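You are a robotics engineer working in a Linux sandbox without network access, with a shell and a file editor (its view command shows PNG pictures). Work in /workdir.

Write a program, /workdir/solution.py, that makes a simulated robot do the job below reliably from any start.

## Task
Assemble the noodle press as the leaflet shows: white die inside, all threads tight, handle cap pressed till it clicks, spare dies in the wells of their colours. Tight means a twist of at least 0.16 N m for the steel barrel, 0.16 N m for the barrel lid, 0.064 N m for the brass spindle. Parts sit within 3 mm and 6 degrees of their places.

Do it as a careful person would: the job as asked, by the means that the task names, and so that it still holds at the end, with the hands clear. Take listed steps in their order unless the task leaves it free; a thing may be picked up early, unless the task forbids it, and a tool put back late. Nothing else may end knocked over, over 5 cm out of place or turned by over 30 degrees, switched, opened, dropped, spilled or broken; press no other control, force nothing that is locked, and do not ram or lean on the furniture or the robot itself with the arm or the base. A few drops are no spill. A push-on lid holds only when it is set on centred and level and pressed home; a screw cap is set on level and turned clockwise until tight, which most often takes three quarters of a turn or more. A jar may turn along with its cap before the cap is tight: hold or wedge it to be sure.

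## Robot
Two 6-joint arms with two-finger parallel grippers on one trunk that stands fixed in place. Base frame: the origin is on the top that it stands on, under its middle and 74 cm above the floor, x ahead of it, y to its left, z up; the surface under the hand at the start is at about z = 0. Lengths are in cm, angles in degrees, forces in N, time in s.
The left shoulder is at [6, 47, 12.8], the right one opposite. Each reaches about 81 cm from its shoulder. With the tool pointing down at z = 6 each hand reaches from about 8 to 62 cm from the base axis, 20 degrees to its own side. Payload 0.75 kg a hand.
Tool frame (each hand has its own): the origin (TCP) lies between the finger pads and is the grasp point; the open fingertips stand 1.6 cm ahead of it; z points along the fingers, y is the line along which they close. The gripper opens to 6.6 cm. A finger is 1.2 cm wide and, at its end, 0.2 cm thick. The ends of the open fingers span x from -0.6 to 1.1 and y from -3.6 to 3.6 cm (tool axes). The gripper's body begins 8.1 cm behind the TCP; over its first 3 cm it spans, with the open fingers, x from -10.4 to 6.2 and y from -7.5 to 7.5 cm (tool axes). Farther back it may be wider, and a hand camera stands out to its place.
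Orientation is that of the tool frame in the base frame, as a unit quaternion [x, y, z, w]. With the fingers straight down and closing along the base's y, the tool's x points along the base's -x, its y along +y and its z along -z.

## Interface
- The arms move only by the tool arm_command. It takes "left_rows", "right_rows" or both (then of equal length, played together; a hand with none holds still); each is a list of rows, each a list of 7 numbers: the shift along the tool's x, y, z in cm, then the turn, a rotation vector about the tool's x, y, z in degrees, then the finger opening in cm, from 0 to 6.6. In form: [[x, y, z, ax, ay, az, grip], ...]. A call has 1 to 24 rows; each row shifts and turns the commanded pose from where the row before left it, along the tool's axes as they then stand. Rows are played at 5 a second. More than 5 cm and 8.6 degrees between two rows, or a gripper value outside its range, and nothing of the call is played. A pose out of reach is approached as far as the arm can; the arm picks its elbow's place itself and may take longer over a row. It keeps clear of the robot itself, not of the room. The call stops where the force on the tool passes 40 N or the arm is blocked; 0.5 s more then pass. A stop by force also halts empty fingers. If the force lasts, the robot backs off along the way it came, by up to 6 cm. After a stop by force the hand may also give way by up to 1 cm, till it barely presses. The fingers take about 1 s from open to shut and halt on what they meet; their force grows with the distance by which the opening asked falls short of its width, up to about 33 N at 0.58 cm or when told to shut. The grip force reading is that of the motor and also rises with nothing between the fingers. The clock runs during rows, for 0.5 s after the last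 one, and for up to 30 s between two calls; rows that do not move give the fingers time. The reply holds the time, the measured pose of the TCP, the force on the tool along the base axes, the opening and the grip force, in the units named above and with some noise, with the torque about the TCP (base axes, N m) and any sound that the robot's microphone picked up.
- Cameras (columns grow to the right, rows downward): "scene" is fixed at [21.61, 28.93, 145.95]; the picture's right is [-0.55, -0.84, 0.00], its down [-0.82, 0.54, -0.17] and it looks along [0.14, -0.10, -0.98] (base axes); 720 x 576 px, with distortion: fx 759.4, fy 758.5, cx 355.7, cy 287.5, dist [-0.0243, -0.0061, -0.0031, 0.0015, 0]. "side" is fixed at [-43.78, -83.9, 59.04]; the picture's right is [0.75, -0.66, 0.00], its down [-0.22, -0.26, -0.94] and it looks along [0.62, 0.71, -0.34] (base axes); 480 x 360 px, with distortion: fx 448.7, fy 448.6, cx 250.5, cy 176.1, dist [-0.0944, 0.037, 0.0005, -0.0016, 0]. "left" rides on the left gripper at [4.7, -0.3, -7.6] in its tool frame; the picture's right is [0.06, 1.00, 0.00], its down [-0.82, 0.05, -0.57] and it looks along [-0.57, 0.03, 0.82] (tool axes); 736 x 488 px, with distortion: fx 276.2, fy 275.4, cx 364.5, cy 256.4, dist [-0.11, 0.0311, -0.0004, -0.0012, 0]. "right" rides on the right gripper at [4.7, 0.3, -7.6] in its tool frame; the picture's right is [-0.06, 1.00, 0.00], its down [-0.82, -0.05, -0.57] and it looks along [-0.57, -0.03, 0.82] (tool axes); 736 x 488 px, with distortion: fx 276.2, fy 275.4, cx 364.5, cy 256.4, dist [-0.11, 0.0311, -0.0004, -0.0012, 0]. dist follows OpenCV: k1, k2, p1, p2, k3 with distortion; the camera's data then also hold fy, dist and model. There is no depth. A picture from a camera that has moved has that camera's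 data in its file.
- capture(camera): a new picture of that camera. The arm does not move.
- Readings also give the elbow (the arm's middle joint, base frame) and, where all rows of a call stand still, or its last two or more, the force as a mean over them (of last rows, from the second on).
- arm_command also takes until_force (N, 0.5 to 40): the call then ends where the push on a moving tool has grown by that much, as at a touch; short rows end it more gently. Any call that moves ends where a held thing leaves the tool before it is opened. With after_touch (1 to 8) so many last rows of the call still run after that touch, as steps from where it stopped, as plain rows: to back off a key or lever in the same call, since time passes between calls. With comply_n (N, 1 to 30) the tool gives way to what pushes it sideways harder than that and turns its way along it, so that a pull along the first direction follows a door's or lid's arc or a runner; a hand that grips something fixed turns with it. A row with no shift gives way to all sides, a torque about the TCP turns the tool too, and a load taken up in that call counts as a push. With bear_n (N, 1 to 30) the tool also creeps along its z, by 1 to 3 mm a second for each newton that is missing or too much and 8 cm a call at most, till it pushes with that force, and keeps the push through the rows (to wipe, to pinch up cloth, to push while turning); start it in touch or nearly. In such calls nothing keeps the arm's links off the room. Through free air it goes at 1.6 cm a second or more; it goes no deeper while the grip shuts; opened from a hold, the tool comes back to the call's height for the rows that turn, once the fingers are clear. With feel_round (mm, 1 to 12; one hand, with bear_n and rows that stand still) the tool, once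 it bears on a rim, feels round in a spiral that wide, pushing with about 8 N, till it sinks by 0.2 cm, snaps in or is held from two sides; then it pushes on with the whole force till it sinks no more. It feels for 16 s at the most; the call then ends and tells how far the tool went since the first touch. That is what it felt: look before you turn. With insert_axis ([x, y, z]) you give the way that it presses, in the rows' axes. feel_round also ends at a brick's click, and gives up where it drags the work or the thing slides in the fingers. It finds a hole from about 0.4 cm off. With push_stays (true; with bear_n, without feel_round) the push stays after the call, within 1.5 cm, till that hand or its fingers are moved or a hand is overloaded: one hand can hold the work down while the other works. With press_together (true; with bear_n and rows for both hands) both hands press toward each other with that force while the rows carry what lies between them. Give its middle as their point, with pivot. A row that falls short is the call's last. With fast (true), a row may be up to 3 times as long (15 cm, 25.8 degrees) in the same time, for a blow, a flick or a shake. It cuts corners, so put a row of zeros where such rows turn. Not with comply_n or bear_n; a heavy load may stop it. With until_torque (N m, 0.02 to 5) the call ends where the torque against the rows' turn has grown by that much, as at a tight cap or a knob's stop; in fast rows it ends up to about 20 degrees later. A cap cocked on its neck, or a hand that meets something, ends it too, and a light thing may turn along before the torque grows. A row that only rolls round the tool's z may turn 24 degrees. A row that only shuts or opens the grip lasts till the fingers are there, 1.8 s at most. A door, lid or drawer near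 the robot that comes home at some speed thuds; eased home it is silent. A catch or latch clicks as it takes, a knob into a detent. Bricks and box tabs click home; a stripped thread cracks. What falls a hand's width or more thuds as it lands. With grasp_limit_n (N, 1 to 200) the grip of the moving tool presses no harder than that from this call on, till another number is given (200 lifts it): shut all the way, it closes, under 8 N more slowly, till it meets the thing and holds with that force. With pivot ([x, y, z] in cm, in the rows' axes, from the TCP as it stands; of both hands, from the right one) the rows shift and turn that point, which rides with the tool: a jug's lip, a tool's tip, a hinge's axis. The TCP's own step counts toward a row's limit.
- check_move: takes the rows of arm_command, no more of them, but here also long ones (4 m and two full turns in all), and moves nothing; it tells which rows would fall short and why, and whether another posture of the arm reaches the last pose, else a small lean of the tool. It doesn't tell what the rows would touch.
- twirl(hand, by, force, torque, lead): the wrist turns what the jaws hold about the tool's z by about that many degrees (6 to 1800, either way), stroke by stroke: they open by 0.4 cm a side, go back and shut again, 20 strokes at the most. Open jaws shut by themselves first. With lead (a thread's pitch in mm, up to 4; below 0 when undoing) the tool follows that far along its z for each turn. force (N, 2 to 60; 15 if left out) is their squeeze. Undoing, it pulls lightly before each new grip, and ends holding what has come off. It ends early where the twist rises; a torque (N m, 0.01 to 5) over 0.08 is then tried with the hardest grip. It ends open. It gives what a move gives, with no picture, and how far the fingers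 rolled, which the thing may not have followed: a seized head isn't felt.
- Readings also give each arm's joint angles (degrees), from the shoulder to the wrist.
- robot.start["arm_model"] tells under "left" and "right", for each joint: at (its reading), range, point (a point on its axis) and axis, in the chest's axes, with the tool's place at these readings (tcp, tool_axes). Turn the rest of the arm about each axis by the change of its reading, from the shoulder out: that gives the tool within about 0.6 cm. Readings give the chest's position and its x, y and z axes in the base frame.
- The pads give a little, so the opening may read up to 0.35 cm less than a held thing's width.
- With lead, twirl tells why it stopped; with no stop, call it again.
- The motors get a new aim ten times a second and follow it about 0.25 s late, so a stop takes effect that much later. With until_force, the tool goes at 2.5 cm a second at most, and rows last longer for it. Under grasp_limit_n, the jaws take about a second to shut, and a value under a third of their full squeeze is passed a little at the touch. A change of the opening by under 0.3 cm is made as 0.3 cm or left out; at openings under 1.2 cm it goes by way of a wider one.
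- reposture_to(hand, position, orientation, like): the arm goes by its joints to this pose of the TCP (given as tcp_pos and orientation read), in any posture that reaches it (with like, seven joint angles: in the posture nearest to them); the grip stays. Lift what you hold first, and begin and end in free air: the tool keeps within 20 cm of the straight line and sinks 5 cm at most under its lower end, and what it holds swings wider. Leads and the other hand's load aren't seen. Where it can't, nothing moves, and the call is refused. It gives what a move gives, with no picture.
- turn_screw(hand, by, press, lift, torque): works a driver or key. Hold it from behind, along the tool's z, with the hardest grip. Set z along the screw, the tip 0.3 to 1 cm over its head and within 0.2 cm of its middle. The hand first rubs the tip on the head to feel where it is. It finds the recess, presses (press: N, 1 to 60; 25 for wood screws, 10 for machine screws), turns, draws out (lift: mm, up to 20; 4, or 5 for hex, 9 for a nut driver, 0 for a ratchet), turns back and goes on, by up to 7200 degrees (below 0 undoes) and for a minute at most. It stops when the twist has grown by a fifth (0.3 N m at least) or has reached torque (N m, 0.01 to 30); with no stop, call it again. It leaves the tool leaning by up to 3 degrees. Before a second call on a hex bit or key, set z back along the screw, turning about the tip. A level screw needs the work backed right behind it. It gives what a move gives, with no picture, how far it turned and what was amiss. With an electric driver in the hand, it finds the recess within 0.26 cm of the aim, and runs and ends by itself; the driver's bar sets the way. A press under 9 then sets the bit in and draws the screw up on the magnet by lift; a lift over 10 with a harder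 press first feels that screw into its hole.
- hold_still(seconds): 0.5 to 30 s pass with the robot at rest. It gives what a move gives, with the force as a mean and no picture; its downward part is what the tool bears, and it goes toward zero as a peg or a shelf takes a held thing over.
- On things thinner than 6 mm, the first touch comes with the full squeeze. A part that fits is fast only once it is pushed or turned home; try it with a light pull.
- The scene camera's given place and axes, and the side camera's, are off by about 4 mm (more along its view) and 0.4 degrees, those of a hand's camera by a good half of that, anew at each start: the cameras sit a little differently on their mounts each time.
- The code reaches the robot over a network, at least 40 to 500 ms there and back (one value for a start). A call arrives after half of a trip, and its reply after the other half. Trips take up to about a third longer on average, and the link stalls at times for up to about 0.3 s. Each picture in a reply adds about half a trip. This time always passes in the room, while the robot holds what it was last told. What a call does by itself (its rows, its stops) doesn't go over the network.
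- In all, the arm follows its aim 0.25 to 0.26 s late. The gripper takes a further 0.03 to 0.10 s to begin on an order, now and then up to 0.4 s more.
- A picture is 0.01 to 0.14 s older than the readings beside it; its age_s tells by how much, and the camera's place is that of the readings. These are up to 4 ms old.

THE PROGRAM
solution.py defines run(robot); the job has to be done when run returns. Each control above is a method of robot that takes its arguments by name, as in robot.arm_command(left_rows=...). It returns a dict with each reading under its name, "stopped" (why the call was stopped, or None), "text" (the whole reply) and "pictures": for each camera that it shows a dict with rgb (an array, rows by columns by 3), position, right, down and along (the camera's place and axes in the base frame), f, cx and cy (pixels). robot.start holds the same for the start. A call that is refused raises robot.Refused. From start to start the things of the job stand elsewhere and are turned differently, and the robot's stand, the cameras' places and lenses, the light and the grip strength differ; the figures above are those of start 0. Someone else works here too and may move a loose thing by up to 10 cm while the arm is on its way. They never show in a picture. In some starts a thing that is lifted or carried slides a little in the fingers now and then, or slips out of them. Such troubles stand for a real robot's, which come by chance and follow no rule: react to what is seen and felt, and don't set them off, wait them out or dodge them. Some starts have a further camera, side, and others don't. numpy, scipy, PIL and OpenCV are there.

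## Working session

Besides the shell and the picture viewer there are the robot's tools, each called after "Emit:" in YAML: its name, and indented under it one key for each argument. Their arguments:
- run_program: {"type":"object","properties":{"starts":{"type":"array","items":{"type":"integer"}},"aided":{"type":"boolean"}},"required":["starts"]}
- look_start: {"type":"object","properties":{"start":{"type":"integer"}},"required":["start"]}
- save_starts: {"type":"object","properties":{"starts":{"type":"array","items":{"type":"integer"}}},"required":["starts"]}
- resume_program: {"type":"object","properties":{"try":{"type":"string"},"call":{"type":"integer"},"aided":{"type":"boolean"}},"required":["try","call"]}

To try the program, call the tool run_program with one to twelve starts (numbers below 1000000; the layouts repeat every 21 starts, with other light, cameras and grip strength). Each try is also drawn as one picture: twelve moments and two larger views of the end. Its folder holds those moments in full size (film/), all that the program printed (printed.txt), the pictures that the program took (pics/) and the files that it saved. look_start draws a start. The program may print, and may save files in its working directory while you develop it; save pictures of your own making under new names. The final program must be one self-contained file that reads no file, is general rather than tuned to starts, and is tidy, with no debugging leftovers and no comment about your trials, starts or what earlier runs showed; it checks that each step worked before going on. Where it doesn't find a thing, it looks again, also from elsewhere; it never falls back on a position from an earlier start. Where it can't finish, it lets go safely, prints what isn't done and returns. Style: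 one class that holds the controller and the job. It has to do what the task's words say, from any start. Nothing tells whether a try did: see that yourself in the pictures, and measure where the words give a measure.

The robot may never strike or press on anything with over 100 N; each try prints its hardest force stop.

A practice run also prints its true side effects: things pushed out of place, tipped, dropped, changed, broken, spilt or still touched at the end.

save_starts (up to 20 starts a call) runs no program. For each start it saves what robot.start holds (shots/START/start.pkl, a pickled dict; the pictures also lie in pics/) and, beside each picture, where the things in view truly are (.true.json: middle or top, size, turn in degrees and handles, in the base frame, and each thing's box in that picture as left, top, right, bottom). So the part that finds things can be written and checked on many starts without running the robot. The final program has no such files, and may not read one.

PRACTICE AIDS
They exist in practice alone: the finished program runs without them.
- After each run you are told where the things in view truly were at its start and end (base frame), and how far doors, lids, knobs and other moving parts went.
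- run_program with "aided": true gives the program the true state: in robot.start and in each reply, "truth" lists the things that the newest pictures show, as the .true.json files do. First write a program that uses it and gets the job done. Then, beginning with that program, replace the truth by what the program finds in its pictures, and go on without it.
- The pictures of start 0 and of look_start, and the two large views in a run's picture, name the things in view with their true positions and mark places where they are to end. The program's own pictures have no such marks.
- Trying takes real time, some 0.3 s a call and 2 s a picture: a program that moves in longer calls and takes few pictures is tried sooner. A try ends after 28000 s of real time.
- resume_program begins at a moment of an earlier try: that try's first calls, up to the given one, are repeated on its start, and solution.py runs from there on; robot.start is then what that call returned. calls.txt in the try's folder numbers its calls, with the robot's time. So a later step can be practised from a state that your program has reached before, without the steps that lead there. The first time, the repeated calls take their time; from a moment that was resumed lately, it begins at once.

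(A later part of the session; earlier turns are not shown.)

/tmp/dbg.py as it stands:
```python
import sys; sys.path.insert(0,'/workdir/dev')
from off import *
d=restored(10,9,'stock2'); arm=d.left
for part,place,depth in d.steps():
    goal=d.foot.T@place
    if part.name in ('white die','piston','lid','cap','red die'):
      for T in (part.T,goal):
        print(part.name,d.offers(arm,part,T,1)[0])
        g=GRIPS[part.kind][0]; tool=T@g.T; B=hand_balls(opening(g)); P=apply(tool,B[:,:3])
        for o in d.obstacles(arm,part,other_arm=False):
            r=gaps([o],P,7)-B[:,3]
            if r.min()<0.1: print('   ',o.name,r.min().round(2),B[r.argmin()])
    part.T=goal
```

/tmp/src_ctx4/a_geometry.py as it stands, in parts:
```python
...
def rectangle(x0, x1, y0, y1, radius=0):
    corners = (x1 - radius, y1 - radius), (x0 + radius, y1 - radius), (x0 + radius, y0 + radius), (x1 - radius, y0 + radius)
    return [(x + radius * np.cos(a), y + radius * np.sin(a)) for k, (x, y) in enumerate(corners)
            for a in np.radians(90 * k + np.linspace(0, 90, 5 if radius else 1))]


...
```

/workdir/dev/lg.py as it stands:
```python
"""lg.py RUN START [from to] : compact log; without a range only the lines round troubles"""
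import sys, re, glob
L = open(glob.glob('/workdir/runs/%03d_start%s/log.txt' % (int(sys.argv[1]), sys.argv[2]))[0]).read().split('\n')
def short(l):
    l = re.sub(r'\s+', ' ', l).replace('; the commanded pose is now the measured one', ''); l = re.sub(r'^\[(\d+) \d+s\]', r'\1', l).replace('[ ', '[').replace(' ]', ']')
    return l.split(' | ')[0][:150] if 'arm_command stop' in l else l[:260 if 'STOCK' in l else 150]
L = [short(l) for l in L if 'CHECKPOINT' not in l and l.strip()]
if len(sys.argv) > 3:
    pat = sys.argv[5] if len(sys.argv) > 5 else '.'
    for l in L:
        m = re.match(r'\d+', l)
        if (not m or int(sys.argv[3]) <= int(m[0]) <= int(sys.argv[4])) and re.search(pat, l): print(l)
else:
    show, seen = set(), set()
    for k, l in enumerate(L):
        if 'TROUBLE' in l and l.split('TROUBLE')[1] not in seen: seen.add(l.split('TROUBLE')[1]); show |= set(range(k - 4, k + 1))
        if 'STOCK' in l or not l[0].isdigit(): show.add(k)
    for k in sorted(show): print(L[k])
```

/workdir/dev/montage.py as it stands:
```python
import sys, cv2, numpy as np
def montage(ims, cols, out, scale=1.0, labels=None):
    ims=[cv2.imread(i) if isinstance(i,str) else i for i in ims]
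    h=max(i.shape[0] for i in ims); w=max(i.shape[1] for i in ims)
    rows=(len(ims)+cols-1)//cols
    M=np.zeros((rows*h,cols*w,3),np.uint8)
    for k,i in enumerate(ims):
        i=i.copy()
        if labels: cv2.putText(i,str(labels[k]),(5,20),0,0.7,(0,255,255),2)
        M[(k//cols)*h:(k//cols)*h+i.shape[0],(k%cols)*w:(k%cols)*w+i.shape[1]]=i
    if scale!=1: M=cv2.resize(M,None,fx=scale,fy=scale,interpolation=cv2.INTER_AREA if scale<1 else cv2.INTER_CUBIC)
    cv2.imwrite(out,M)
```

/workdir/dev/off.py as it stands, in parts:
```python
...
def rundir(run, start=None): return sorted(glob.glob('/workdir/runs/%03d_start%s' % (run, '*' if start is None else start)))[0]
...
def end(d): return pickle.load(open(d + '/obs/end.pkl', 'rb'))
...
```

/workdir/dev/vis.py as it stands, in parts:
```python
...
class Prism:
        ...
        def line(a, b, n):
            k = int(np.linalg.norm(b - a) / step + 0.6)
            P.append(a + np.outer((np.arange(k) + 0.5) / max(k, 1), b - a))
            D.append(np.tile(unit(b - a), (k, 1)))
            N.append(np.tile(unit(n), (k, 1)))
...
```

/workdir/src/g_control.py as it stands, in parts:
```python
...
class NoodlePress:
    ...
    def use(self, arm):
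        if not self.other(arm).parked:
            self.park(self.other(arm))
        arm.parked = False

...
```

```bash
cd /workdir && cat dev/mock2.py dev/dbg.py dev/show.py; for s in 0 1 2 3 4 5; do echo "== $s"; python3 dev/lg.py 22 $s; done; ls runs/022_start0
```

```text
"""mock2.py layouts... : the whole job against a perfect, contact-free fake robot, with the parts where real runs found them"""
exec(open("/workdir/dev/off.py").read())
import os
def layout(s):
    f = '/workdir/out/layout%d.pkl' % s
    if not os.path.exists(f):
        if s in (5, 9, 13):
            old = _In(open(rundir(10, s) + '/ck_stock2.pkl', 'rb')).load(); L = [(t.name, t.T) for t in old['things']]
        else:
            d = rundir(9, s); E = end(d); arms = {a.side: a for a in E['arms']}; V = [v for v in allobs(d) if v.o.tag in ('cal', 'survey')]
            for a in arms.values(): a.root = shift(*a.shoulder)
            for v in V: v.T = NoodlePress.camera(arms[v.o.side], v.q)
            n = NoodlePress(Record(start=pickle.load(open(f'/workdir/shots/{s}/start.pkl', 'rb')))); n.foot.T = E['foot']; n.board.T = T = n.foot.T @ shift(-7.2, .3, -n.foot.T[2, 3])
            n.board.T = fit([n.board], V, T, [1, 1, 1e-3, 1e-3, 1e-3, 2], [n.foot], (10, 6, 4, 2, 1)).motion @ T; n.room = surroundings(n.board.T)
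            n.search([t for kind in PLAINEST_FIRST for t in n.things if t.kind == kind], V, *WORK_AREA); L = [(t.name, t.T) for t in n.things]
        pickle.dump(L, open(f, 'wb'))
    return pickle.load(open(f, 'rb'))
class Fake:
    Refused = ValueError
    def __init__(self, s): self.start = pickle.load(open(f'/workdir/shots/{s}/start.pkl', 'rb')); self.t = 0; self.heard = None
    def bind(self, d): self.d = d; self.aim = {a.side: a.aim.copy() for a in d.arms}; self.w = {a.side: a.width for a in d.arms}
    def reply(self):
        r = {'time': self.t, 'stopped': None, 'text': 'ok'}
        for a in self.d.arms:
            q = inverse(a.nominal, self.aim[a.side]); T = forward(a.nominal, q - trail(a, q, 0) + a.bias); s = a.side
            r.update({s + '_tcp_pos': T[:3, 3], s + '_orientation': Rotation.from_matrix(T[:3, :3]).as_quat(), s + '_width': self.w[s], s + '_force': np.zeros(3), s + '_torque': np.zeros(3)})
        return r
    def arm_command(self, **kw):
        for s in ('left', 'right'):
            for row in kw.get(s + '_rows', []): self.aim[s] = self.aim[s] @ nudge(row[:6]); self.w[s] = row[6] or self.width; self.t += 0.2
        self.t += 0.7; return self.reply()
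class Mock(Dev):
    def get_bearings(self):
        L = list(layout(self.s))
        for t in self.things:
            k = next((k for k, (n, T) in enumerate(L) if n == t.name), None)
            if k is not None: t.T = L.pop(k)[1]
        self.room, self.unseen = surroundings(self.board.T), []
        for a in self.arms: self.park(a)
        globals()['fit'] = lambda *a, **k: Record(motion=np.eye(4), step=np.zeros(6), score=0.8, count=200)
    def look(self, arm): return Record(T=self.camera(arm, arm.q))
    def close_on(self, arm, part, grip): self.robot._r.width = grip.width; return super().close_on(arm, part, grip)
    def stroke(self, arm, part):
        a, _ = super().stroke(arm, part); part.total = getattr(part, 'total', 0) + a; return a, part.total >= 360 * THREADS[part.kind][1] + 20
    def press_home(self, arm, cap):
        self.robot._r.width = 0
        try: super().press_home(arm, cap)
        except Failure: self.heard = 'snap'
    def find(self, part, near=None): raise Failure('mock: ' + part.name + ' lost')
    def relay(self, *a):
        t = time.time(); r = super().relay(*a); self.log('planned relay', r.cost, '%.0fs' % (time.time() - t)); return r
_fit = fit; _trail = trail
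def trail(arm, q, play): return _trail(arm, q, 0)
for s in map(int, sys.argv[1:]):
    fit = _fit; layout(s); os.makedirs('/tmp/mock%d' % s, exist_ok=True); os.chdir('/tmp/mock%d' % s)
    f = Fake(s); d = Mock(f); f.bind(d); d.s = s; t = time.time(); d.assemble(); print(s, 'cpu %.0f robot %.0f calls %d' % (time.time() - t, d.now, d.ncall))
import sys; _argv = sys.argv; sys.argv = sys.argv[:1]
exec(open('/workdir/dev/mock2.py').read()); sys.argv = _argv
def world(s):
    os.makedirs('/tmp/mockx', exist_ok=True); os.chdir('/tmp/mockx'); layout(s)
    f = Fake(s); d = Mock(f); f.bind(d); d.s = s; d.get_bearings(); return d
def upto(d, name):
    for p in d.parts:
        if p.name == name: return p
        p.T, p.done = d.seat(p), True
"""show.py RUN START [-s size] [-b u,v,half] [-n] views... : crops of logged views with the model overlay"""
from off import *
import argparse
p=argparse.ArgumentParser(); p.add_argument('run',type=int); p.add_argument('start'); p.add_argument('views',type=int,nargs='+'); p.add_argument('-s',type=int,default=400); p.add_argument('-b',default='368,170,170'); p.add_argument('-n',action='store_true'); p.add_argument('-c',type=int,default=3); p.add_argument('-g',type=float,default=1.2)
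a=p.parse_args(); d=rundir(a.run,a.start); tiles=[]
for k in a.views:
    v=obs(d,k); T=[] if a.n else [t for t in known(v) if t.kind!='board' and norm(t.T[:3,3]-v.T[:3,3])<30]
    img=draw(v,T,box=tuple(map(float,a.b.split(','))),size=a.s,mask=False,gain=a.g,spacing=5); cv2.putText(img,str(k),(4,16),0,.6,(0,0,255),2); tiles.append(img)
while len(tiles)%a.c: tiles.append(0*tiles[0])
cv2.imwrite('/workdir/out/m.png',np.vstack([np.hstack(tiles[i:i+a.c]) for i in range(0,len(tiles),a.c)]))
== 0
92 STOCK bowl 0.82; pillar 0.63; pillar 0.58; bridge 0.78; white die 0.85; barrel 0.84; piston 0.77; lid 0.79; spindle 0.63; handle 0.76; cap 0.80; red die 0.87; green die 0.82; yellow die 0.82; holder 0.78; holder 0.72; holder 0.79 | sights 18 [-0.41 0.15 0.0
170 MOUNT bridge
170 direct bridge 0.01
172 view 47
172 take bridge left lean 7.22 0.13 638 [-0.43 0.53 -0.04 -1.69 -1.56 -1.46]
172 TROUBLE the bridge is not where it was
185 view 52
185 find bridge 5 0.78 (array([34.55, 51.67, 1.5]), np.float64(4.904962233642806))
185 MOUNT bridge
185 direct bridge 0.01
185 TROUBLE there is no clear way for the left arm
== 1
92 STOCK bowl 0.77; pillar 0.64; pillar 0.60; bridge 0.77; white die 0.87; barrel 0.82; piston 0.78; lid 0.80; spindle 0.42 MISSING; handle 0.68; cap 0.80; red die 0.80; green die 0.81; yellow die 0.84; holder 0.77; holder 0.73; holder 0.42 MISSING | sights 18
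150 view 45
152 view 46
152 carrier foot 0.74 1192 [-0.02 0.01 0.01 0.16 -0.1 -0.09]
152 sits pillar 0.22 298 [-0.37 0.21 0.06 -2.59 -0.85 0.01]
152 TROUBLE the pillar does not sit in its place
619 sink -0.45 [-0.12 -0.13 -0.06 -0.04 0.51 0.79] [1.2 1.6 3.4]
619 in -0.06
619 stroke 50 lean 39.32 [-35.17 26.95 72.31 -34.94 60.2 -115.63]
620 tw 50 50.21 miss -0.56 z 19.67 [-0.15 0.08 0.03] 2.47
628 TROUBLE the fingers do not get round the spindle
885 sink -0.39 [0.02 0.1 -0.07 -0.01 -0.09 0.] [-1. 0.9 6.6]
886 sink -0.69 [0.02 0.1 -0.07 -0.04 -0.2 -0.] [-2.7 -3.1 6.2]
893 view 121
893 take cap left lean 15.00 0.07 74 [0.18 -0.07 0.01 0.01 0.13 0.]
893 TROUBLE the cap is not where it was
== 2
89 STOCK bowl 0.72; pillar 0.57; pillar 0.55; bridge 0.75; white die 0.82; barrel 0.77; piston 0.73; lid 0.73; spindle 0.55; handle 0.70; cap 0.71; red die 0.78; green die 0.76; yellow die 0.81; holder 0.76; holder 0.66; holder 0.66 | sights 18 [1.52 0.26 0.08
348 view 61
348 take lid left lean 0.00 0.76 267 [-0.09 0.01 -0.04 -0.16 0.22 -0.]
353 grip lid -0.01 [0.03 -0.08 -0.13 0.24 0. 0.03]
355 arm_command stopped in row 7 (left hand): the held thing left the tool
355 TROUBLE the left arm was stopped on its way
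458 direct spindle inf
458 relay 3.15 right [20.07 -0.87 2.48]
461 view 70
461 take spindle right lean 29.98 0.20 122 [-0.26 0.28 -0.03 0.33 -1.45 3.86]
461 TROUBLE the spindle is not where it was
649 view 82
651 view 83
651 hex [0.59 0.6 0.6 0.54 0.49 0.5 0.51 0.53 0.57 0.59] -24 [0.08 -0.05 -0.01 -0.25 0.14 -2.94]
651 direct handle inf
651 TROUBLE there is no way to grasp the handle
== 3
89 STOCK bowl 0.75; pillar 0.58; pillar 0.55; bridge 0.73; white die 0.87; barrel 0.72; piston 0.72; lid 0.68; spindle 0.52; handle 0.69; cap 0.67; red die 0.77; green die 0.79; yellow die 0.84; holder 0.72; holder 0.69; holder 0.69 | sights 18 [0.34 0.05 0.55
275 MOUNT piston
275 direct piston 0.27
278 view 56
278 take piston left lean 10.13 0.10 111 [0.45 0.25 -0.01 0.63 0.17 -0.04]
278 TROUBLE the piston is not where it was
== 4
== 5
calls.txt
ck_116.pkl
ck_146.pkl
ck_170.pkl
ck_172.pkl
ck_185.pkl
ck_197.pkl
ck_223.pkl
ck_250.pkl
ck_321.pkl
ck_381.pkl
ck_467.pkl
ck_645.pkl
ck_710.pkl
ck_761.pkl
ck_785.pkl
ck_811.pkl
ck_92.pkl
film
film.png
log.txt
obs
pics
printed.txt
solution.py
```

```bash
cd /workdir && python3 dev/lg.py 22 0 92 2000 'MOUNT|load|over| in |sits|tight|press|relay|TROUBLE|hex|grip' | cut -c1-120 | grep -v 'grip \(barrel\|lid\|spindle\)' | head -130
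```

```text
92 MOUNT bowl
100 grip bowl -0.11 [-0.06 -0.09 -0.14 0.19 0.03 0.]
103 load 0.76 187 [-0.14 0.02 0.04 -0.62 0.9 0.85]
108 over [-0.03 0.01 0.81 -0.15 0.12 0.2] lean 17.41
112 in -0.03
116 sits bowl 0.79 248 [-0.02 -0.02 0.01 0.17 -0.17 -0.]
116 MOUNT pillar
124 grip pillar -0.11 [-0.02 0.03 -0.05 0.19 0.14 -0.22]
128 load 0.74 94 [-0.03 0.04 -0.04 -0.56 -0.34 0.59]
135 over [-0.01 0.01 1.74 0.1 0.1 0.12] lean 14.54
142 in 0.01
146 sits pillar 0.74 89 [0.08 -0.05 -0.06 -1.77 -1.86 -0.]
146 MOUNT pillar
153 grip pillar -0.11 [-0.03 -0.16 -0.03 0.65 -0.28 -0.08]
156 load 0.65 83 [0. 0.04 -0.09 -0.89 0.17 0.22]
159 over [-0.03 0.01 1.71 -0.04 -0.15 0.07] lean 1.00
166 in 0.03
170 sits pillar 0.74 92 [0.08 0.01 -0.05 -0.18 0.02 -0.]
170 MOUNT bridge
172 TROUBLE the bridge is not where it was
185 MOUNT bridge
185 TROUBLE there is no clear way for the left arm
197 MOUNT bridge
205 grip bridge 0.09 [-0.08 -0.02 -0.03 -0.05 -0.05 0.19]
208 load 0.69 691 [0.02 0.04 -0.03 -0.01 -0.76 -0.05]
212 over [0. 0.01 1.5 0.01 0.21 -0.1] lean 0.71
219 in 0.05
223 sits bridge 0.73 633 [0.05 0.06 0.03 -0.09 -0.4 0.07]
223 MOUNT white die
229 grip white die -0.14 [-0.07 0.04 -0.1 0.1 -0.25 -0.04]
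232 load 0.74 109 [0.02 0.04 -0.06 0.29 0.44 0.2]
239 over [-0.03 0.05 1.58 0.03 -0.03 -0.03] lean 0.75
246 in 0.06
250 sits white die 0.86 97 [0.03 0.02 0. -0.66 0.5 -0.]
250 MOUNT barrel
258 load 0.70 320 [-0.16 0.04 0.04 -0.07 -0.11 0.17]
261 over [-0.03 0.02 1.24 -0.12 0.18 -0.15] lean 0.26
267 in -0.05
307 arm_command stopped in row 8 (left hand): the torque grew by the amount asked
320 tight 726.51
321 sits barrel 0.76 253 [0.01 -0.02 0.07 -0.13 0.13 0.]
321 MOUNT piston
329 grip piston -0.15 [-0.03 0.03 0.02 -0.17 0.21 -0.08]
332 load 0.84 96 [0.04 0.03 -0.04 0.88 -0.36 0.51]
336 over [-0. 0.01 3.7 -0.02 0.13 -0.21] lean 10.61
345 in 2.01
348 load 0.81 98 [0. 0.02 -0.01 -0.13 0.14 0.03]
349 over [0.02 -0.03 4.06 -0.44 0.04 -0.45] lean 10.45
359 in 2.33
362 load 0.84 97 [0. 0.01 -0.01 -0.09 0.07 -0.]
364 over [0. -0.03 3.86 -0.36 0.11 -0.45] lean 10.38
377 in 0.08
381 sits piston 0.86 108 [0.02 -0.06 0.01 0.18 -0.35 -0.]
381 MOUNT lid
394 load 0.78 347 [-0.11 0.04 -0.06 0.36 -0.46 0.13]
401 over [0.01 -0.05 0.56 -0.21 0.03 0.18] lean 0.71
404 in 0.08
446 arm_command stopped in row 11 (left hand): the torque grew by the amount asked
466 tight 755.29
467 sits lid 0.75 282 [-0.01 0.01 0.04 -0.64 -0.06 -0.]
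467 MOUNT spindle
467 relay 3.84 left [36.54 35.03 2.48]
477 load 0.59 192 [0.17 0.04 -0.09 -0.23 0.43 -0.13]
480 over [0.52 0.07 -0.02 0.18 -0.04 -0.21] lean 15.44
499 load 0.59 154 [0.02 0.04 0.03 -0. -0.3 0.11]
502 over [-0.01 -0.07 1.53 -0.47 0.02 0.35] lean 39.56
508 in 0.11
510 arm_command stopped in row 1 (left hand): the torque grew by the amount asked
528 arm_command stopped in row 21 (left hand): the torque grew by the amount asked
544 arm_command stopped in row 1 (left hand): the torque grew by the amount asked
564 arm_command stopped in row 5 (left hand): the torque grew by the amount asked
616 arm_command stopped in row 23 (left hand): the torque grew by the amount asked
639 arm_command stopped in row 9 (left hand): the torque grew by the amount asked
644 tight 2167.76
645 sits spindle 0.70 121 [-0. -0.03 -0.11 -0.33 0.3 0.]
645 MOUNT handle
651 hex [0.7 0.69 0.69 0.68 0.59 0.6 0.59 0.65 0.7 0.71] 24 [-0.02 -0.02 -0.09 0.06 0.12 6.14]
651 relay 1.68 right [24.27 -5.3 1.92]
662 grip handle -0.10 [0.18 0.12 -0.04 -0. -0.08 -0.03]
666 load 0.70 235 [0.04 -0.09 0.03 -0.27 0.08 -0.51]
669 over [-0.05 -0.41 0.57 -0.17 0.21 0.07] lean 14.73
687 grip handle 0.05 [-0.02 0.03 -0.1 -0.04 -0.02 0.21]
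690 load 0.76 254 [-0.11 0.05 -0.08 0.09 0.53 -0.06]
697 over [-0. 0.03 2.34 0.06 0.04 -0.2] lean 15.55
706 in 0.10
710 sits handle 0.77 210 [-0.04 0.04 0.03 0.06 0.12 0.13]
710 MOUNT cap
719 grip cap -0.13 [-0.04 0.04 0.02 -0.07 0.04 0.15]
723 load 0.69 71 [-0.11 0.04 0.06 0.21 0.54 0.01]
729 over [0.03 0.02 1.12 -0.31 -0.15 0.03] lean 15.50
738 in 0.01
742 sits cap 0.67 72 [0.03 0.01 -0.05 -0.09 -0.47 -0.]
749 press [-0.01 -0.06 -0. -0.46 -0.3 -0.17] [3.9 -3. 8.1] 
750 press [-0.13 0.25 0.04 0.2 0.04 0.04] [-3.8 2.4 -2.6] 
751 press [-0.04 0.21 0.01 0.52 0.2 0.05] [-3.5 3.9 -2.8] 
752 press [0.07 0.13 0.01 0.44 -0.04 0.06] [2.2 0.1 8.8] 
753 press [0.1 0.1 0. 0.23 -0.17 0.18] [-2.2 4.6 8.1] 
754 press [0.12 0.1 -0.01 0.23 -0.17 0.18] [0.9 0.2 14.2] 
755 press [0.1 0.09 -0.02 0.12 -0.2 0.06] [0.2 1.8 16.] 
756 press [-0. 0.19 -0.07 0.07 0.04 0.28] [-1. 2.2 15.3] 
757 press [-0.03 0.17 -0.13 0.41 0.19 0.15] [-1.5 2.3 14.4] snap
761 sits cap 0.72 76 [0.01 0.01 0.03 1.11 -0.21 -0.]
761 MOUNT red die
768 grip red die -0.20 [-0.09 -0.01 0.07 -0.15 -0.12 -0.28]
771 load 0.75 72 [-0.14 -0.09 -0.01 0.47 -0.27 -0.87]
778 over [-0.03 0.07 0.69 0.09 0.15 0.05] lean 29.85
781 in 0.15
785 sits red die 0.87 62 [-0.05 -0.04 -0.07 -0.46 0.18 0.]
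785 MOUNT green die
796 grip green die -0.17 [0.06 -0.02 0.12 0.1 0.21 -0.11]
800 load 0.82 60 [-0.03 0.01 0.01 -0.03 -0.73 0.03]
801 over [-0.04 -0.04 0.96 -0.3 0.14 0.08] lean 15.94
807 in -0.26
811 sits green die 0.88 61 [0.07 -0.03 -0.22 0.18 -0.84 -0.]
811 MOUNT yellow die
823 grip yellow die -0.17 [0.1 0.06 -0. -0.08 0.28 0.07]
826 load 0.82 101 [0.03 -0.07 -0.04 1.85 4.51 -0.44]
828 over [-0.03 0.02 0.68 0.08 -0.14 0.03] lean 4.61
832 in 0.14
836 sits yellow die 0.88 94 [0.1 0.07 0.03 -0.06 -4.18 -0.]
```

View /workdir/runs/022_start0/film.png

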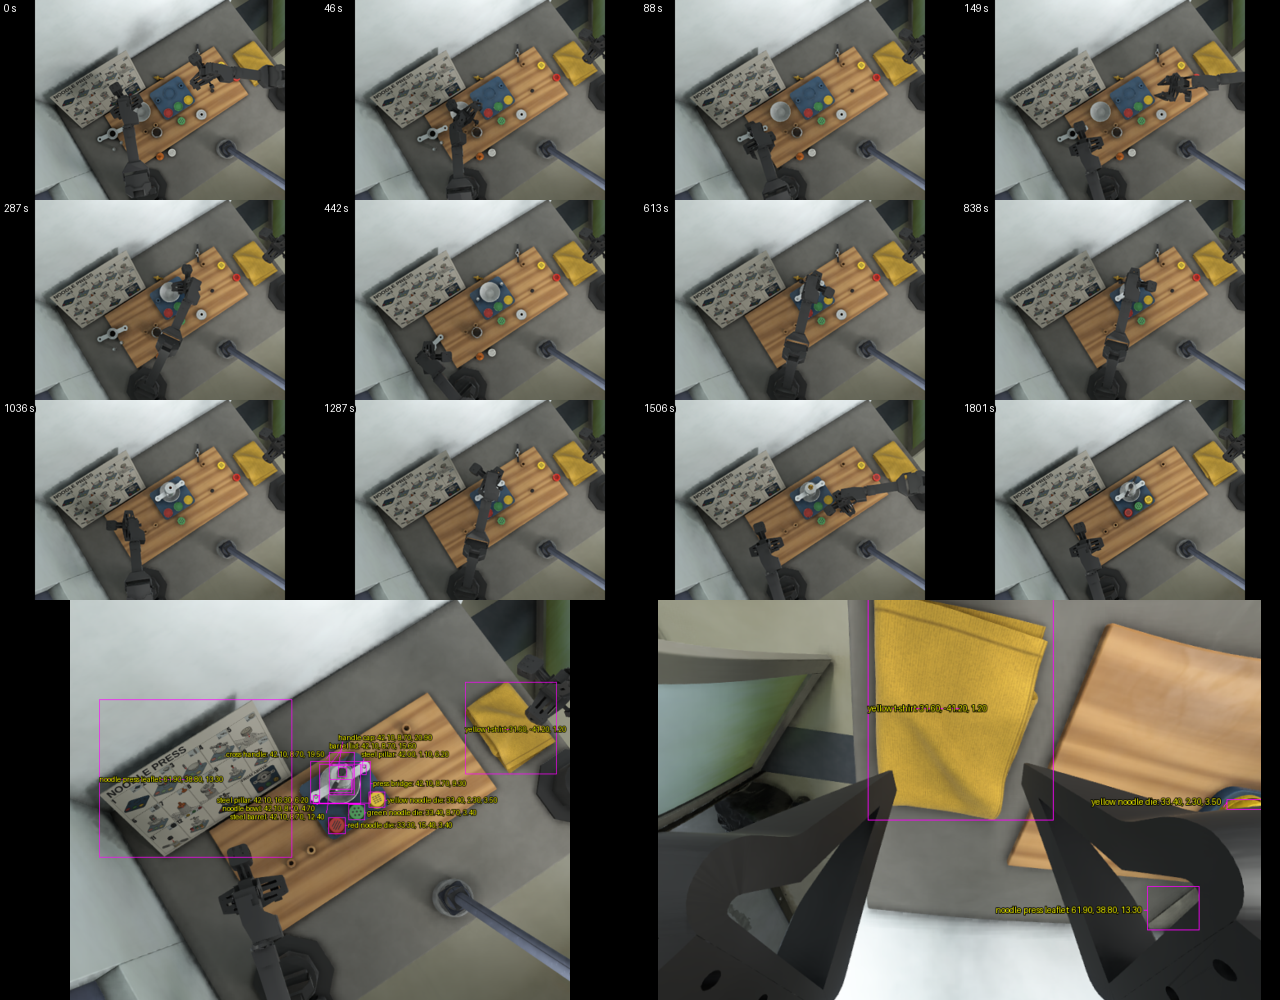

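```bash
cd /workdir && python3 dev/lg.py 22 0 329 381 'sink|carrier' | cut -c1-100; python3 dev/lg.py 22 0 823 836 | cut -c1-100;  echo; python3 dev/lg.py 22 1 92 2000 'MOUNT|load| in |sits|tight|press|relay|TROUBLE|hex|find' | cut -c1-110 | head -130
```

```text
332 carrier bridge 0.77 256 [0.09 -0.02 0.03 -0.02 0. -0.12]
337 sink 3.40 [0.08 0.05 3.64 -0.37 -0.07 0.] [1.3 -0.7 0.4]
338 sink 3.10 [0.01 0.04 3.07 -0.09 0.03 -0.39] [-2.7 1.9 -2.7]
339 sink 2.80 [0.01 0.04 2.75 0.13 -0.09 -0.17] [1.9 -1.7 1.1]
340 sink 2.50 [0. 0.04 2.71 -0.36 0.19 -0.14] [1.1 -1.4 0.3]
341 sink 2.20 [0.04 0.03 2.12 0.13 0.17 -0.45] [-2.7 1.5 -1.9]
342 sink 1.90 [0.05 -0.06 2.27 -0.56 0.05 0.02] [2.2 -3.5 1.2]
345 sink 1.40 [0.07 -0.09 2.01 -0.87 0.22 -0.13] [0. -0.5 0.6]
348 carrier bridge 0.80 247 [-0.08 -0.03 -0. -0.03 -0.04 -0.07]
350 sink 3.76 [0.01 -0.09 3.41 0.22 -0.05 0.15] [1.3 -1.5 0.3]
351 sink 3.46 [0.05 0.07 3.71 -0.54 0.09 -0.46] [-0.1 0.5 0.4]
352 sink 3.16 [-0.01 -0.03 2.78 0.38 -0.01 0.11] [4.5 -3.4 2.7]
353 sink 2.86 [-0.06 0.05 3.4 -0.58 0.25 -0.47] [-2.1 2. -0.6]
356 sink 2.87 [0.06 0.13 2.7 0.38 -0.01 0.1] [-1.6 1.7 -1.8]
357 sink 2.57 [0.07 0.08 2.79 -0.25 0.18 -0.78] [-0.2 -1.2 0.4]
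358 sink 2.27 [-0. 0.05 1.94 0.48 -0.07 0.06] [-2.6 2.5 -2.3]
359 sink 1.97 [0.04 -0.06 2.33 -0.41 0.3 -0.37] [-4.2 2.8 -2.2]
362 carrier bridge 0.78 226 [-0.06 0.01 -0. -0.02 -0.08 -0.11]
365 sink 3.56 [0.06 0.12 3.52 0.22 0.06 0.35] [-2.5 2.8 -2.]
366 sink 3.26 [-0.07 0.06 3.03 0.2 -0.09 -0.33] [0.1 0.1 -0.5]
367 sink 2.96 [0.08 -0.02 2.62 0.33 0.01 0.47] [-0.4 -0.2 -1.]
368 sink 2.66 [-0.04 0.03 2.64 0.26 0.01 -0.35] [-0.8 0.3 -1.5]
369 sink 2.36 [0.02 0.03 2.26 0.15 -0.03 0.21] [-2.6 2.2 -2.7]
370 sink 2.06 [0.01 0.03 2.01 0.19 0.07 -0.06] [3.2 -3. 1.3]
371 sink 1.76 [0.09 0.04 1.71 0.1 -0.13 0.19] [-1.6 0.8 -1.8]
372 sink 1.46 [0.08 -0.05 1.53 -0.18 -0.11 -0.06] [2.5 -0.9 0.2]
373 sink 1.16 [0.05 -0.05 1.13 -0.02 -0.07 0.02] [2.9 -2. 0.8]
374 sink 0.86 [0.08 0.01 0.68 0.14 -0.03 -0.02] [3.3 -3.9 1.4]
375 sink 0.56 [0.07 0.01 0.47 0.15 -0.03 0.13] [2.7 -3.5 0.1]
376 sink 0.26 [0.1 0.07 0.28 0.23 -0.08 -0.14] [-1.6 1.4 0.]
377 sink 0 [0.08 -0.06 0.08 0.07 0.03 0.28] [2.5 -3.5 2.]
381 carrier bridge 0.80 260 [0.04 -0.06 0.03 -0.01 -0.03 -0.26]
823 grip yellow die -0.17 [0.1 0.06 -0. -0.08 0.28 0.07]
826 view 99
826 load 0.82 101 [0.03 -0.07 -0.04 1.85 4.51 -0.44]
826 carrier foot 0.75 694 [0.04 0.05 0.03 0.06 -0.07 0.09]
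828 over [-0.03 0.02 0.68 0.08 -0.14 0.03] lean 4.61
829 sink 0.38 [-0.08 0.03 0.42 0.05 0.09 0.15] [-0.5 0. -1.6]
830 sink 0.08 [0.06 0.09 0.27 0.09 -0.25 0.02] [-2. -3.1 -0.8]
831 sink -0.22 [0.04 0.11 0.14 0.3 0. -0.09] [0.6 -0.1 -0.6]
832 sink -0.52 [0.05 0.11 0.14 0.46 -0.44 0.03] [-0.9 -1.8 0.9]
832 in 0.14
836 view 100
836 carrier foot 0.78 771 [-0.02 0.01 0. 0.08 -0.05 0.]
836 sits yellow die 0.88 94 [0.1 0.07 0.03 -0.06 -4.18 -0.]

92 MOUNT bowl
103 load 0.74 200 [0.2 0.02 0.01 1.28 -1.15 -0.97]
112 in -0.06
116 sits bowl 0.80 263 [0.05 -0.12 -0.02 -0.04 -0.26 -0.]
116 MOUNT pillar
126 load 0.76 100 [0.08 -0.01 0.24 0.25 -0.16 -0.2]
141 in -0.01
145 sits pillar 0.29 97 [-0.26 -0.24 0.06 2.15 -2.38 -0.03]
152 sits pillar 0.22 298 [-0.37 0.21 0.06 -2.59 -0.85 0.01]
152 TROUBLE the pillar does not sit in its place
154 sits pillar 0.19 86 [-0.09 0.4 0.08 -1.6 1.99 -0.01]
160 sits pillar 0.23 237 [-0.25 0.05 -0.09 0.09 1.77 0.02]
174 find pillar 6 0.52 (array([43.47, -2.48, 2.7]), np.float64(72.6889702925))
174 MOUNT pillar
174 relay 1.69 left [29. -9.74 1.2]
187 load 0.84 105 [-0.36 -0.01 -0.14 -0.47 10.2 -0.88]
207 load 0.76 98 [0.06 -0.01 -0.01 0.48 0.26 -0.35]
215 in -0.03
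219 sits pillar 0.76 89 [0.13 -0. -0.06 -1.29 -1.54 -0.]
219 MOUNT pillar
228 load 0.64 82 [0.15 -0.01 -0.01 0.39 0.37 -0.03]
237 in -0.04
241 sits pillar 0.72 101 [-0.08 0.06 -0.03 -0.18 -0.16 -0.]
241 MOUNT bridge
252 load 0.69 714 [0.1 -0.01 0.04 0.04 -0.08 -0.65]
262 in -0.03
266 sits bridge 0.72 620 [0.04 -0. 0.02 -0.1 0.12 0.19]
266 MOUNT white die
275 load 0.85 82 [0.06 -0.01 -0.05 0.02 0.65 -0.06]
281 in 0.08
285 sits white die 0.89 59 [0.03 0.02 0.02 0.24 0.41 0.]
285 MOUNT barrel
295 load 0.67 315 [0.03 -0.02 -0.15 0.19 -1.42 -0.03]
307 in 0.03
308 arm_command stopped in row 3 (left hand): the torque grew by the amount asked
354 arm_command stopped in row 8 (left hand): the torque grew by the amount asked
374 tight 737.44
375 sits barrel 0.75 249 [-0.01 0.03 -0.04 -0.69 -0.22 0.]
375 MOUNT piston
386 load 0.72 121 [0.1 -0.02 0.06 0.35 -0.04 -0.11]
404 in 1.79
407 load 0.68 121 [0.02 0. -0.05 -0.08 -0.08 0.03]
422 in -0.28
426 sits piston 0.84 96 [0.1 -0.02 0.09 0.03 -0.46 -0.]
426 MOUNT lid
435 load 0.72 346 [0.04 -0.02 0.04 0.34 -0.89 -0.08]
445 in 0.19
446 arm_command stopped in row 10 (left hand): the torque grew by the amount asked
464 arm_command stopped in row 4 (left hand): the torque grew by the amount asked
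486 arm_command stopped in row 1 (left hand): the torque grew by the amount asked
500 arm_command stopped in row 15 (left hand): the torque grew by the amount asked
512 tight 754.17
513 sits lid 0.70 276 [-0.02 0.02 0.02 -0.83 0.17 -0.01]
513 MOUNT spindle
562 find spindle 23 0.55 (array([55.03, 8.03, 1.23]), np.float64(90.07260316071645))
562 relay 3.59 left [41.04 29.12 2.48]
579 load 0.63 71 [0.06 -0.01 -0.02 0.1 1.61 0.15]
606 load 0.71 133 [0.1 0. 0.03 0.17 1.14 0.33]
619 in -0.06
628 TROUBLE the fingers do not get round the spindle
630 sits spindle 0.62 135 [-0.04 0.06 -0.1 -0.78 -0.02 -0.]
630 MOUNT spindle
725 arm_command stopped in row 5 (left hand): the torque grew by the amount asked
760 arm_command stopped in row 3 (left hand): the torque grew by the amount asked
764 arm_command stopped in row 3 (left hand): the torque grew by the amount asked
769 tight 2117.85
770 sits spindle 0.62 121 [0. 0.04 -0.18 -1.2 -0.3 0.01]
770 MOUNT handle
776 hex [0.65 0.65 0.65 0.64 0.57 0.53 0.5 0.54 0.63 0.64] -24 [0.02 0.02 -0.04 -0.03 0.24 -1.8]
776 relay 1.96 right [27.39 -11.41 1.92]
793 load 0.73 162 [0.16 0.14 -0.15 -0.83 0.33 0.53]
824 load 0.73 293 [0.14 -0.01 0.01 -0.15 0.36 -0.05]
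841 in 2.56
844 load 0.72 293 [0. -0. -0.01 -0.14 -0.24 -0.04]
863 in -0.56
867 sits handle 0.72 214 [-0.04 0.04 0.04 0.56 0.86 -0.39]
867 MOUNT cap
867 relay 1.05 right [32. -9.74 1.2]
880 load 0.77 72 [0.06 0.15 0.03 -0.12 0.04 0.49]
893 TROUBLE the cap is not where it was
907 find cap 5 0.75 (array([25.21, -10.29, 1.86]), np.float64(1.5303819432370482))
907 MOUNT cap
922 load 0.80 77 [-0.03 -0.01 0.13 -0.11 -4.29 -0.14]
935 in -0.10
939 sits cap 0.63 51 [-0.03 -0.01 0.02 -0.64 0.01 0.]
945 press [-0.09 0.07 0.06 -0.2 -0.19 0.06] [-2.1 2.4 -1.3] 
946 press [-0.15 0.19 0.41 -0.19 -0.19 0.05] [-4.6 3.3 -2.8] 
947 press [0.09 0.13 0.04 0.58 0.05 0.03] [-3.7 4. -2.2] 
948 press [0.1 0.07 0.01 0.47 0.03 0.03] [1. -1. 6.4] 
949 press [0.07 0.06 -0.01 0.16 -0.25 0.07] [3.1 -2.6 14.4] 
950 press [0.05 0.07 0. 0.03 -0.15 0.06] [3.5 -2. 13.1] 
951 press [0.03 0.07 -0. 0.01 -0.04 0.04] [2.2 -1.7 15.2] 
952 press [0.03 0.09 -0.01 0.01 -0.03 0.16] [0.7 -0.5 15.2] 
953 press [-0.05 0.18 -0.06 0.46 0.04 0.16] [-1.1 1.1 13.1] 
954 press [-0.05 0.18 -0.08 0.46 0.04 0.16] [-2.4 3.9 14.3] 
955 press [0.02 0.11 -0.12 0.37 -0.11 -0.05] [1.9 -0.1 20.4] snap
959 sits cap 0.69 63 [0.04 0.01 -0.04 0.04 -1.26 0.]
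959 MOUNT red die
976 load 0.87 60 [0.11 -0.01 -0.07 0.09 0.25 0.03]
985 in -0.07
989 sits red die 0.89 70 [-0.04 -0.06 -0.2 0.39 -1.46 0.]
989 MOUNT green die
1003 load 0.89 60 [0.14 0.13 -0.06 -0.49 -0.19 0.58]
1010 in -0.09
1014 sits green die 0.87 59 [0.02 0.12 -0.19 0.66 -0.27 0.]
1014 MOUNT yellow die
1025 load 0.78 95 [-0.08 0.12 -0.01 -1.8 3.96 0.41]
1034 in 0.07
1038 sits yellow die 0.87 91 [0.03 0.08 -0.08 0.54 0.56 0.]
```

```bash
cd /workdir && python3 dev/lg.py 22 1 116 152 | cut -c1-110; cd dev && python3 show.py 22 1 41 42 43 44 45 46 -b 368,200,200
```

```text
116 view 40
116 carrier foot 0.75 354 [-0.01 -0.04 -0.01 0.02 0.01 0.01]
116 sits bowl 0.80 263 [0.05 -0.12 -0.02 -0.04 -0.26 -0.]
116 MOUNT pillar
116 direct pillar 0.19
119 view 41
119 take pillar left lean 14.92 0.65 90 [0. 0.01 -0. 0.39 0.03 -0.]
122 grip pillar -0.10 [0.13 0. -0.04 -0.07 0.05 -0.33]
126 view 42
126 load 0.76 100 [0.08 -0.01 0.24 0.25 -0.16 -0.2]
126 carrier foot 0.73 354 [0.06 -0.07 -0.02 0.17 -0.09 -0.51]
133 over [0.01 -0.06 1.67 -0. -0.04 0.01] lean 14.80
134 sink 1.37 [-0.06 -0.07 1.44 -0.12 0.15 -0.] [-2.8 3. -3.]
135 sink 1.07 [0.21 -0.03 1.17 -0.01 -0.47 -0.03] [0. -0.5 2.9]
136 sink 0.77 [0.29 -0. 1.15 0.18 -0.75 0.] [0. -1. 0.9]
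139 sink 0.18 [0.13 0.04 0.06 0.05 -0.15 0.17] [1. -1.4 -1.6]
140 sink -0.12 [0.14 0.06 -0.03 0.22 -0.33 -0.16] [-0.3 -0.8 -1.]
141 sink -0.42 [0.26 0.08 -0.01 -0.01 -0.72 0.28] [2.1 -3.7 6.3]
141 in -0.01
145 view 43
145 carrier foot 0.77 362 [-0.01 -0.02 -0.02 0.21 -0.08 0.05]
145 sits pillar 0.29 97 [-0.26 -0.24 0.06 2.15 -2.38 -0.03]
147 view 44
150 view 45
152 view 46
152 carrier foot 0.74 1192 [-0.02 0.01 0.01 0.16 -0.1 -0.09]
152 sits pillar 0.22 298 [-0.37 0.21 0.06 -2.59 -0.85 0.01]
152 TROUBLE the pillar does not sit in its place
152 RECOVER
```

View /workdir/out/m.png

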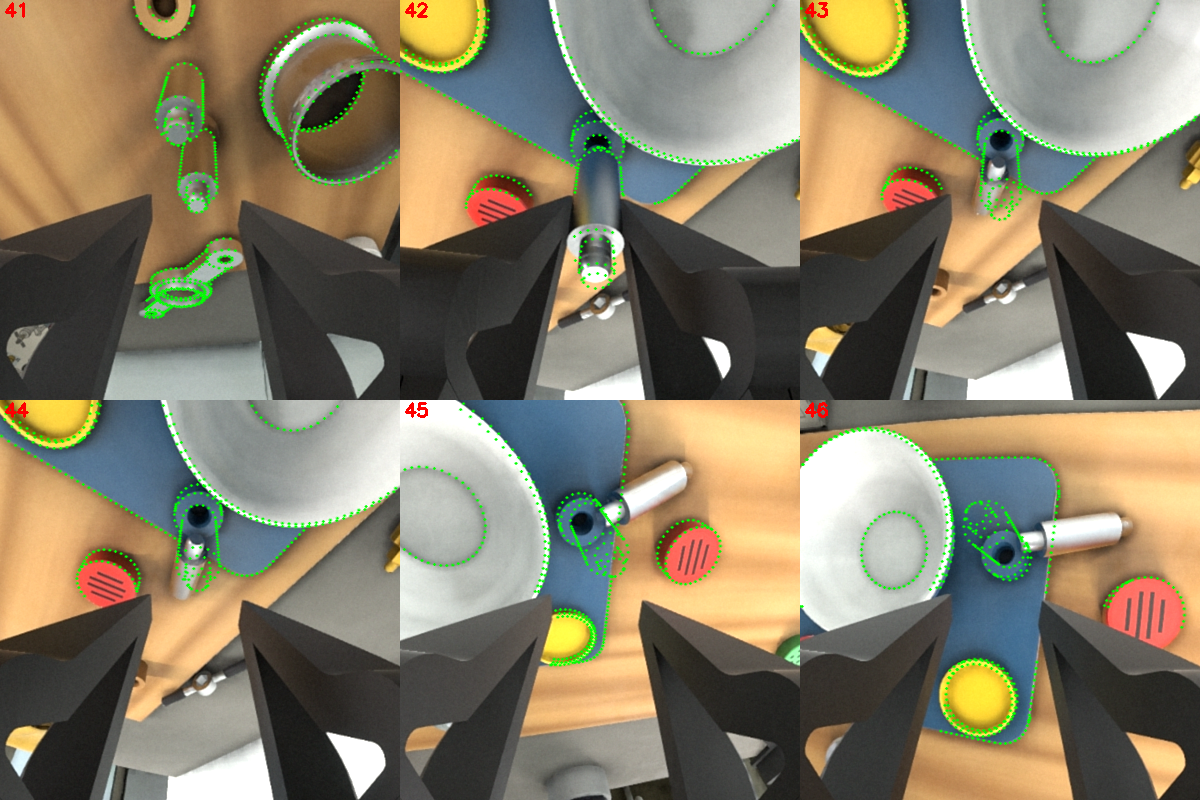

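```bash
cd /workdir/dev && cat > t_m2.py <<'EOF'
from off import *
import matplotlib; matplotlib.use('Agg'); import matplotlib.pyplot as plt
fig, ax = plt.subplots(4, 6, figsize=(18, 11))
for r, s in enumerate((0, 1, 2, 3)):
    M = [m for m in end(rundir(22, s))['moves'] if m['side'] == 'left' and not m['stop']]
    d = np.array([m['goal'] - m['start'] for m in M]); miss = np.array([m['goal'] - m['q'] for m in M]); free = np.array([m['kw'].get('free', True) for m in M])
    print(s, len(M), 'drag', M[-1]['drag'], 'bias', M[-1]['bias'], 'drag range', np.min([m['drag'] for m in M], 0), np.max([m['drag'] for m in M], 0))
    for j in range(6):
        x = np.arcsinh(d[:, j] / 0.1)
        ax[r, j].plot(x[free], miss[free, j], 'b.', ms=3); ax[r, j].plot(x[~free], miss[~free, j], 'r.', ms=3); ax[r, j].set_ylim(-1, 1); ax[r, j].grid()
plt.tight_layout(); plt.savefig('/workdir/out/m.png', dpi=75)
EOF
python3 t_m2.py
```

```text
Traceback (most recent call last):
  File "/workdir/dev/t_m2.py", line 2, in <module>
    import matplotlib; matplotlib.use('Agg'); import matplotlib.pyplot as plt
    ^^^^^^^^^^^^^^^^^
ModuleNotFoundError: No module named 'matplotlib'
```

```bash
cd /workdir/dev && cat > plot.py <<'EOF'
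import cv2, numpy as np
def scatter(series, xl, yl, size=(260, 200), title=''):
    img = np.full((size[1], size[0], 3), 255, np.uint8)
    px = lambda x, y: (int((x - xl[0]) / (xl[1] - xl[0]) * size[0]), int((yl[1] - y) / (yl[1] - yl[0]) * size[1]))
    for y in np.linspace(*yl, 5): cv2.line(img, px(xl[0], y), px(xl[1], y), (200, 200, 200))
    for x in np.linspace(*xl, 5): cv2.line(img, px(x, yl[0]), px(x, yl[1]), (200, 200, 200))
    for X, Y, c in series:
        for x, y in zip(X, Y): cv2.circle(img, px(x, np.clip(y, *yl)), 1, c, -1)
    cv2.putText(img, title, (3, 14), 0, .45, (0, 0, 0)); cv2.rectangle(img, (0, 0), (size[0] - 1, size[1] - 1), (0, 0, 0))
    return img
def grid(rows): cv2.imwrite('/workdir/out/m.png', np.vstack([np.hstack(r) for r in rows]))
EOF
cat > t_m2.py <<'EOF'
from off import *
from plot import *
rows = []
for r, s in enumerate((0, 1, 2, 3)):
    M = [m for m in end(rundir(22, s))['moves'] if m['side'] == 'left' and not m['stop']]
    d = np.array([m['goal'] - m['start'] for m in M]); miss = np.array([m['goal'] - m['q'] for m in M]); free = np.array([m['kw'].get('free', True) for m in M])
    print(s, len(M), 'drag', M[-1]['drag'], 'bias', M[-1]['bias'], 'drag range', np.min([m['drag'] for m in M], 0), np.max([m['drag'] for m in M], 0))
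    x = np.arcsinh(d / 0.1)
    rows.append([scatter([(x[free, j], miss[free, j], (255, 0, 0)), (x[~free, j], miss[~free, j], (0, 0, 255))], (-6, 6), (-1, 1), (230, 220), 's%d j%d' % (s, j)) for j in range(6)])
grid(rows)
EOF
python3 t_m2.py
```

```text
0 506 drag [-0.2   0.2  -0.14 -0.1   0.3   0.14] bias [-0.08  0.79 -0.58  0.11 -0.13  0.53] drag range [-0.6  -0.31 -0.6  -0.6  -0.6  -0.5 ] [0.2  0.66 0.59 0.7  0.31 0.8 ]
1 590 drag [ 0.11  0.25  0.02 -0.09  0.22 -0.14] bias [ 0.17  0.82 -0.34  0.08 -0.67  0.86] drag range [-0.51 -0.6  -0.6  -0.6  -0.6  -0.45] [0.14 0.8  0.8  0.65 0.8  0.8 ]
2 426 drag [-0.24 -0.4  -0.12 -0.6   0.11  0.15] bias [-0.15  0.23 -0.44  0.23  0.07  0.43] drag range [-0.27 -0.6  -0.6  -0.6  -0.6  -0.6 ] [0.08 0.35 0.45 0.19 0.6  0.62]
3 195 drag [-0.6   0.22 -0.09  0.17 -0.04 -0.2 ] bias [-0.28  0.63 -0.82  0.5   0.    0.02] drag range [-0.6   0.01 -0.53 -0.51 -0.58 -0.6 ] [0.02 0.42 0.22 0.66 0.22 0.29]
```

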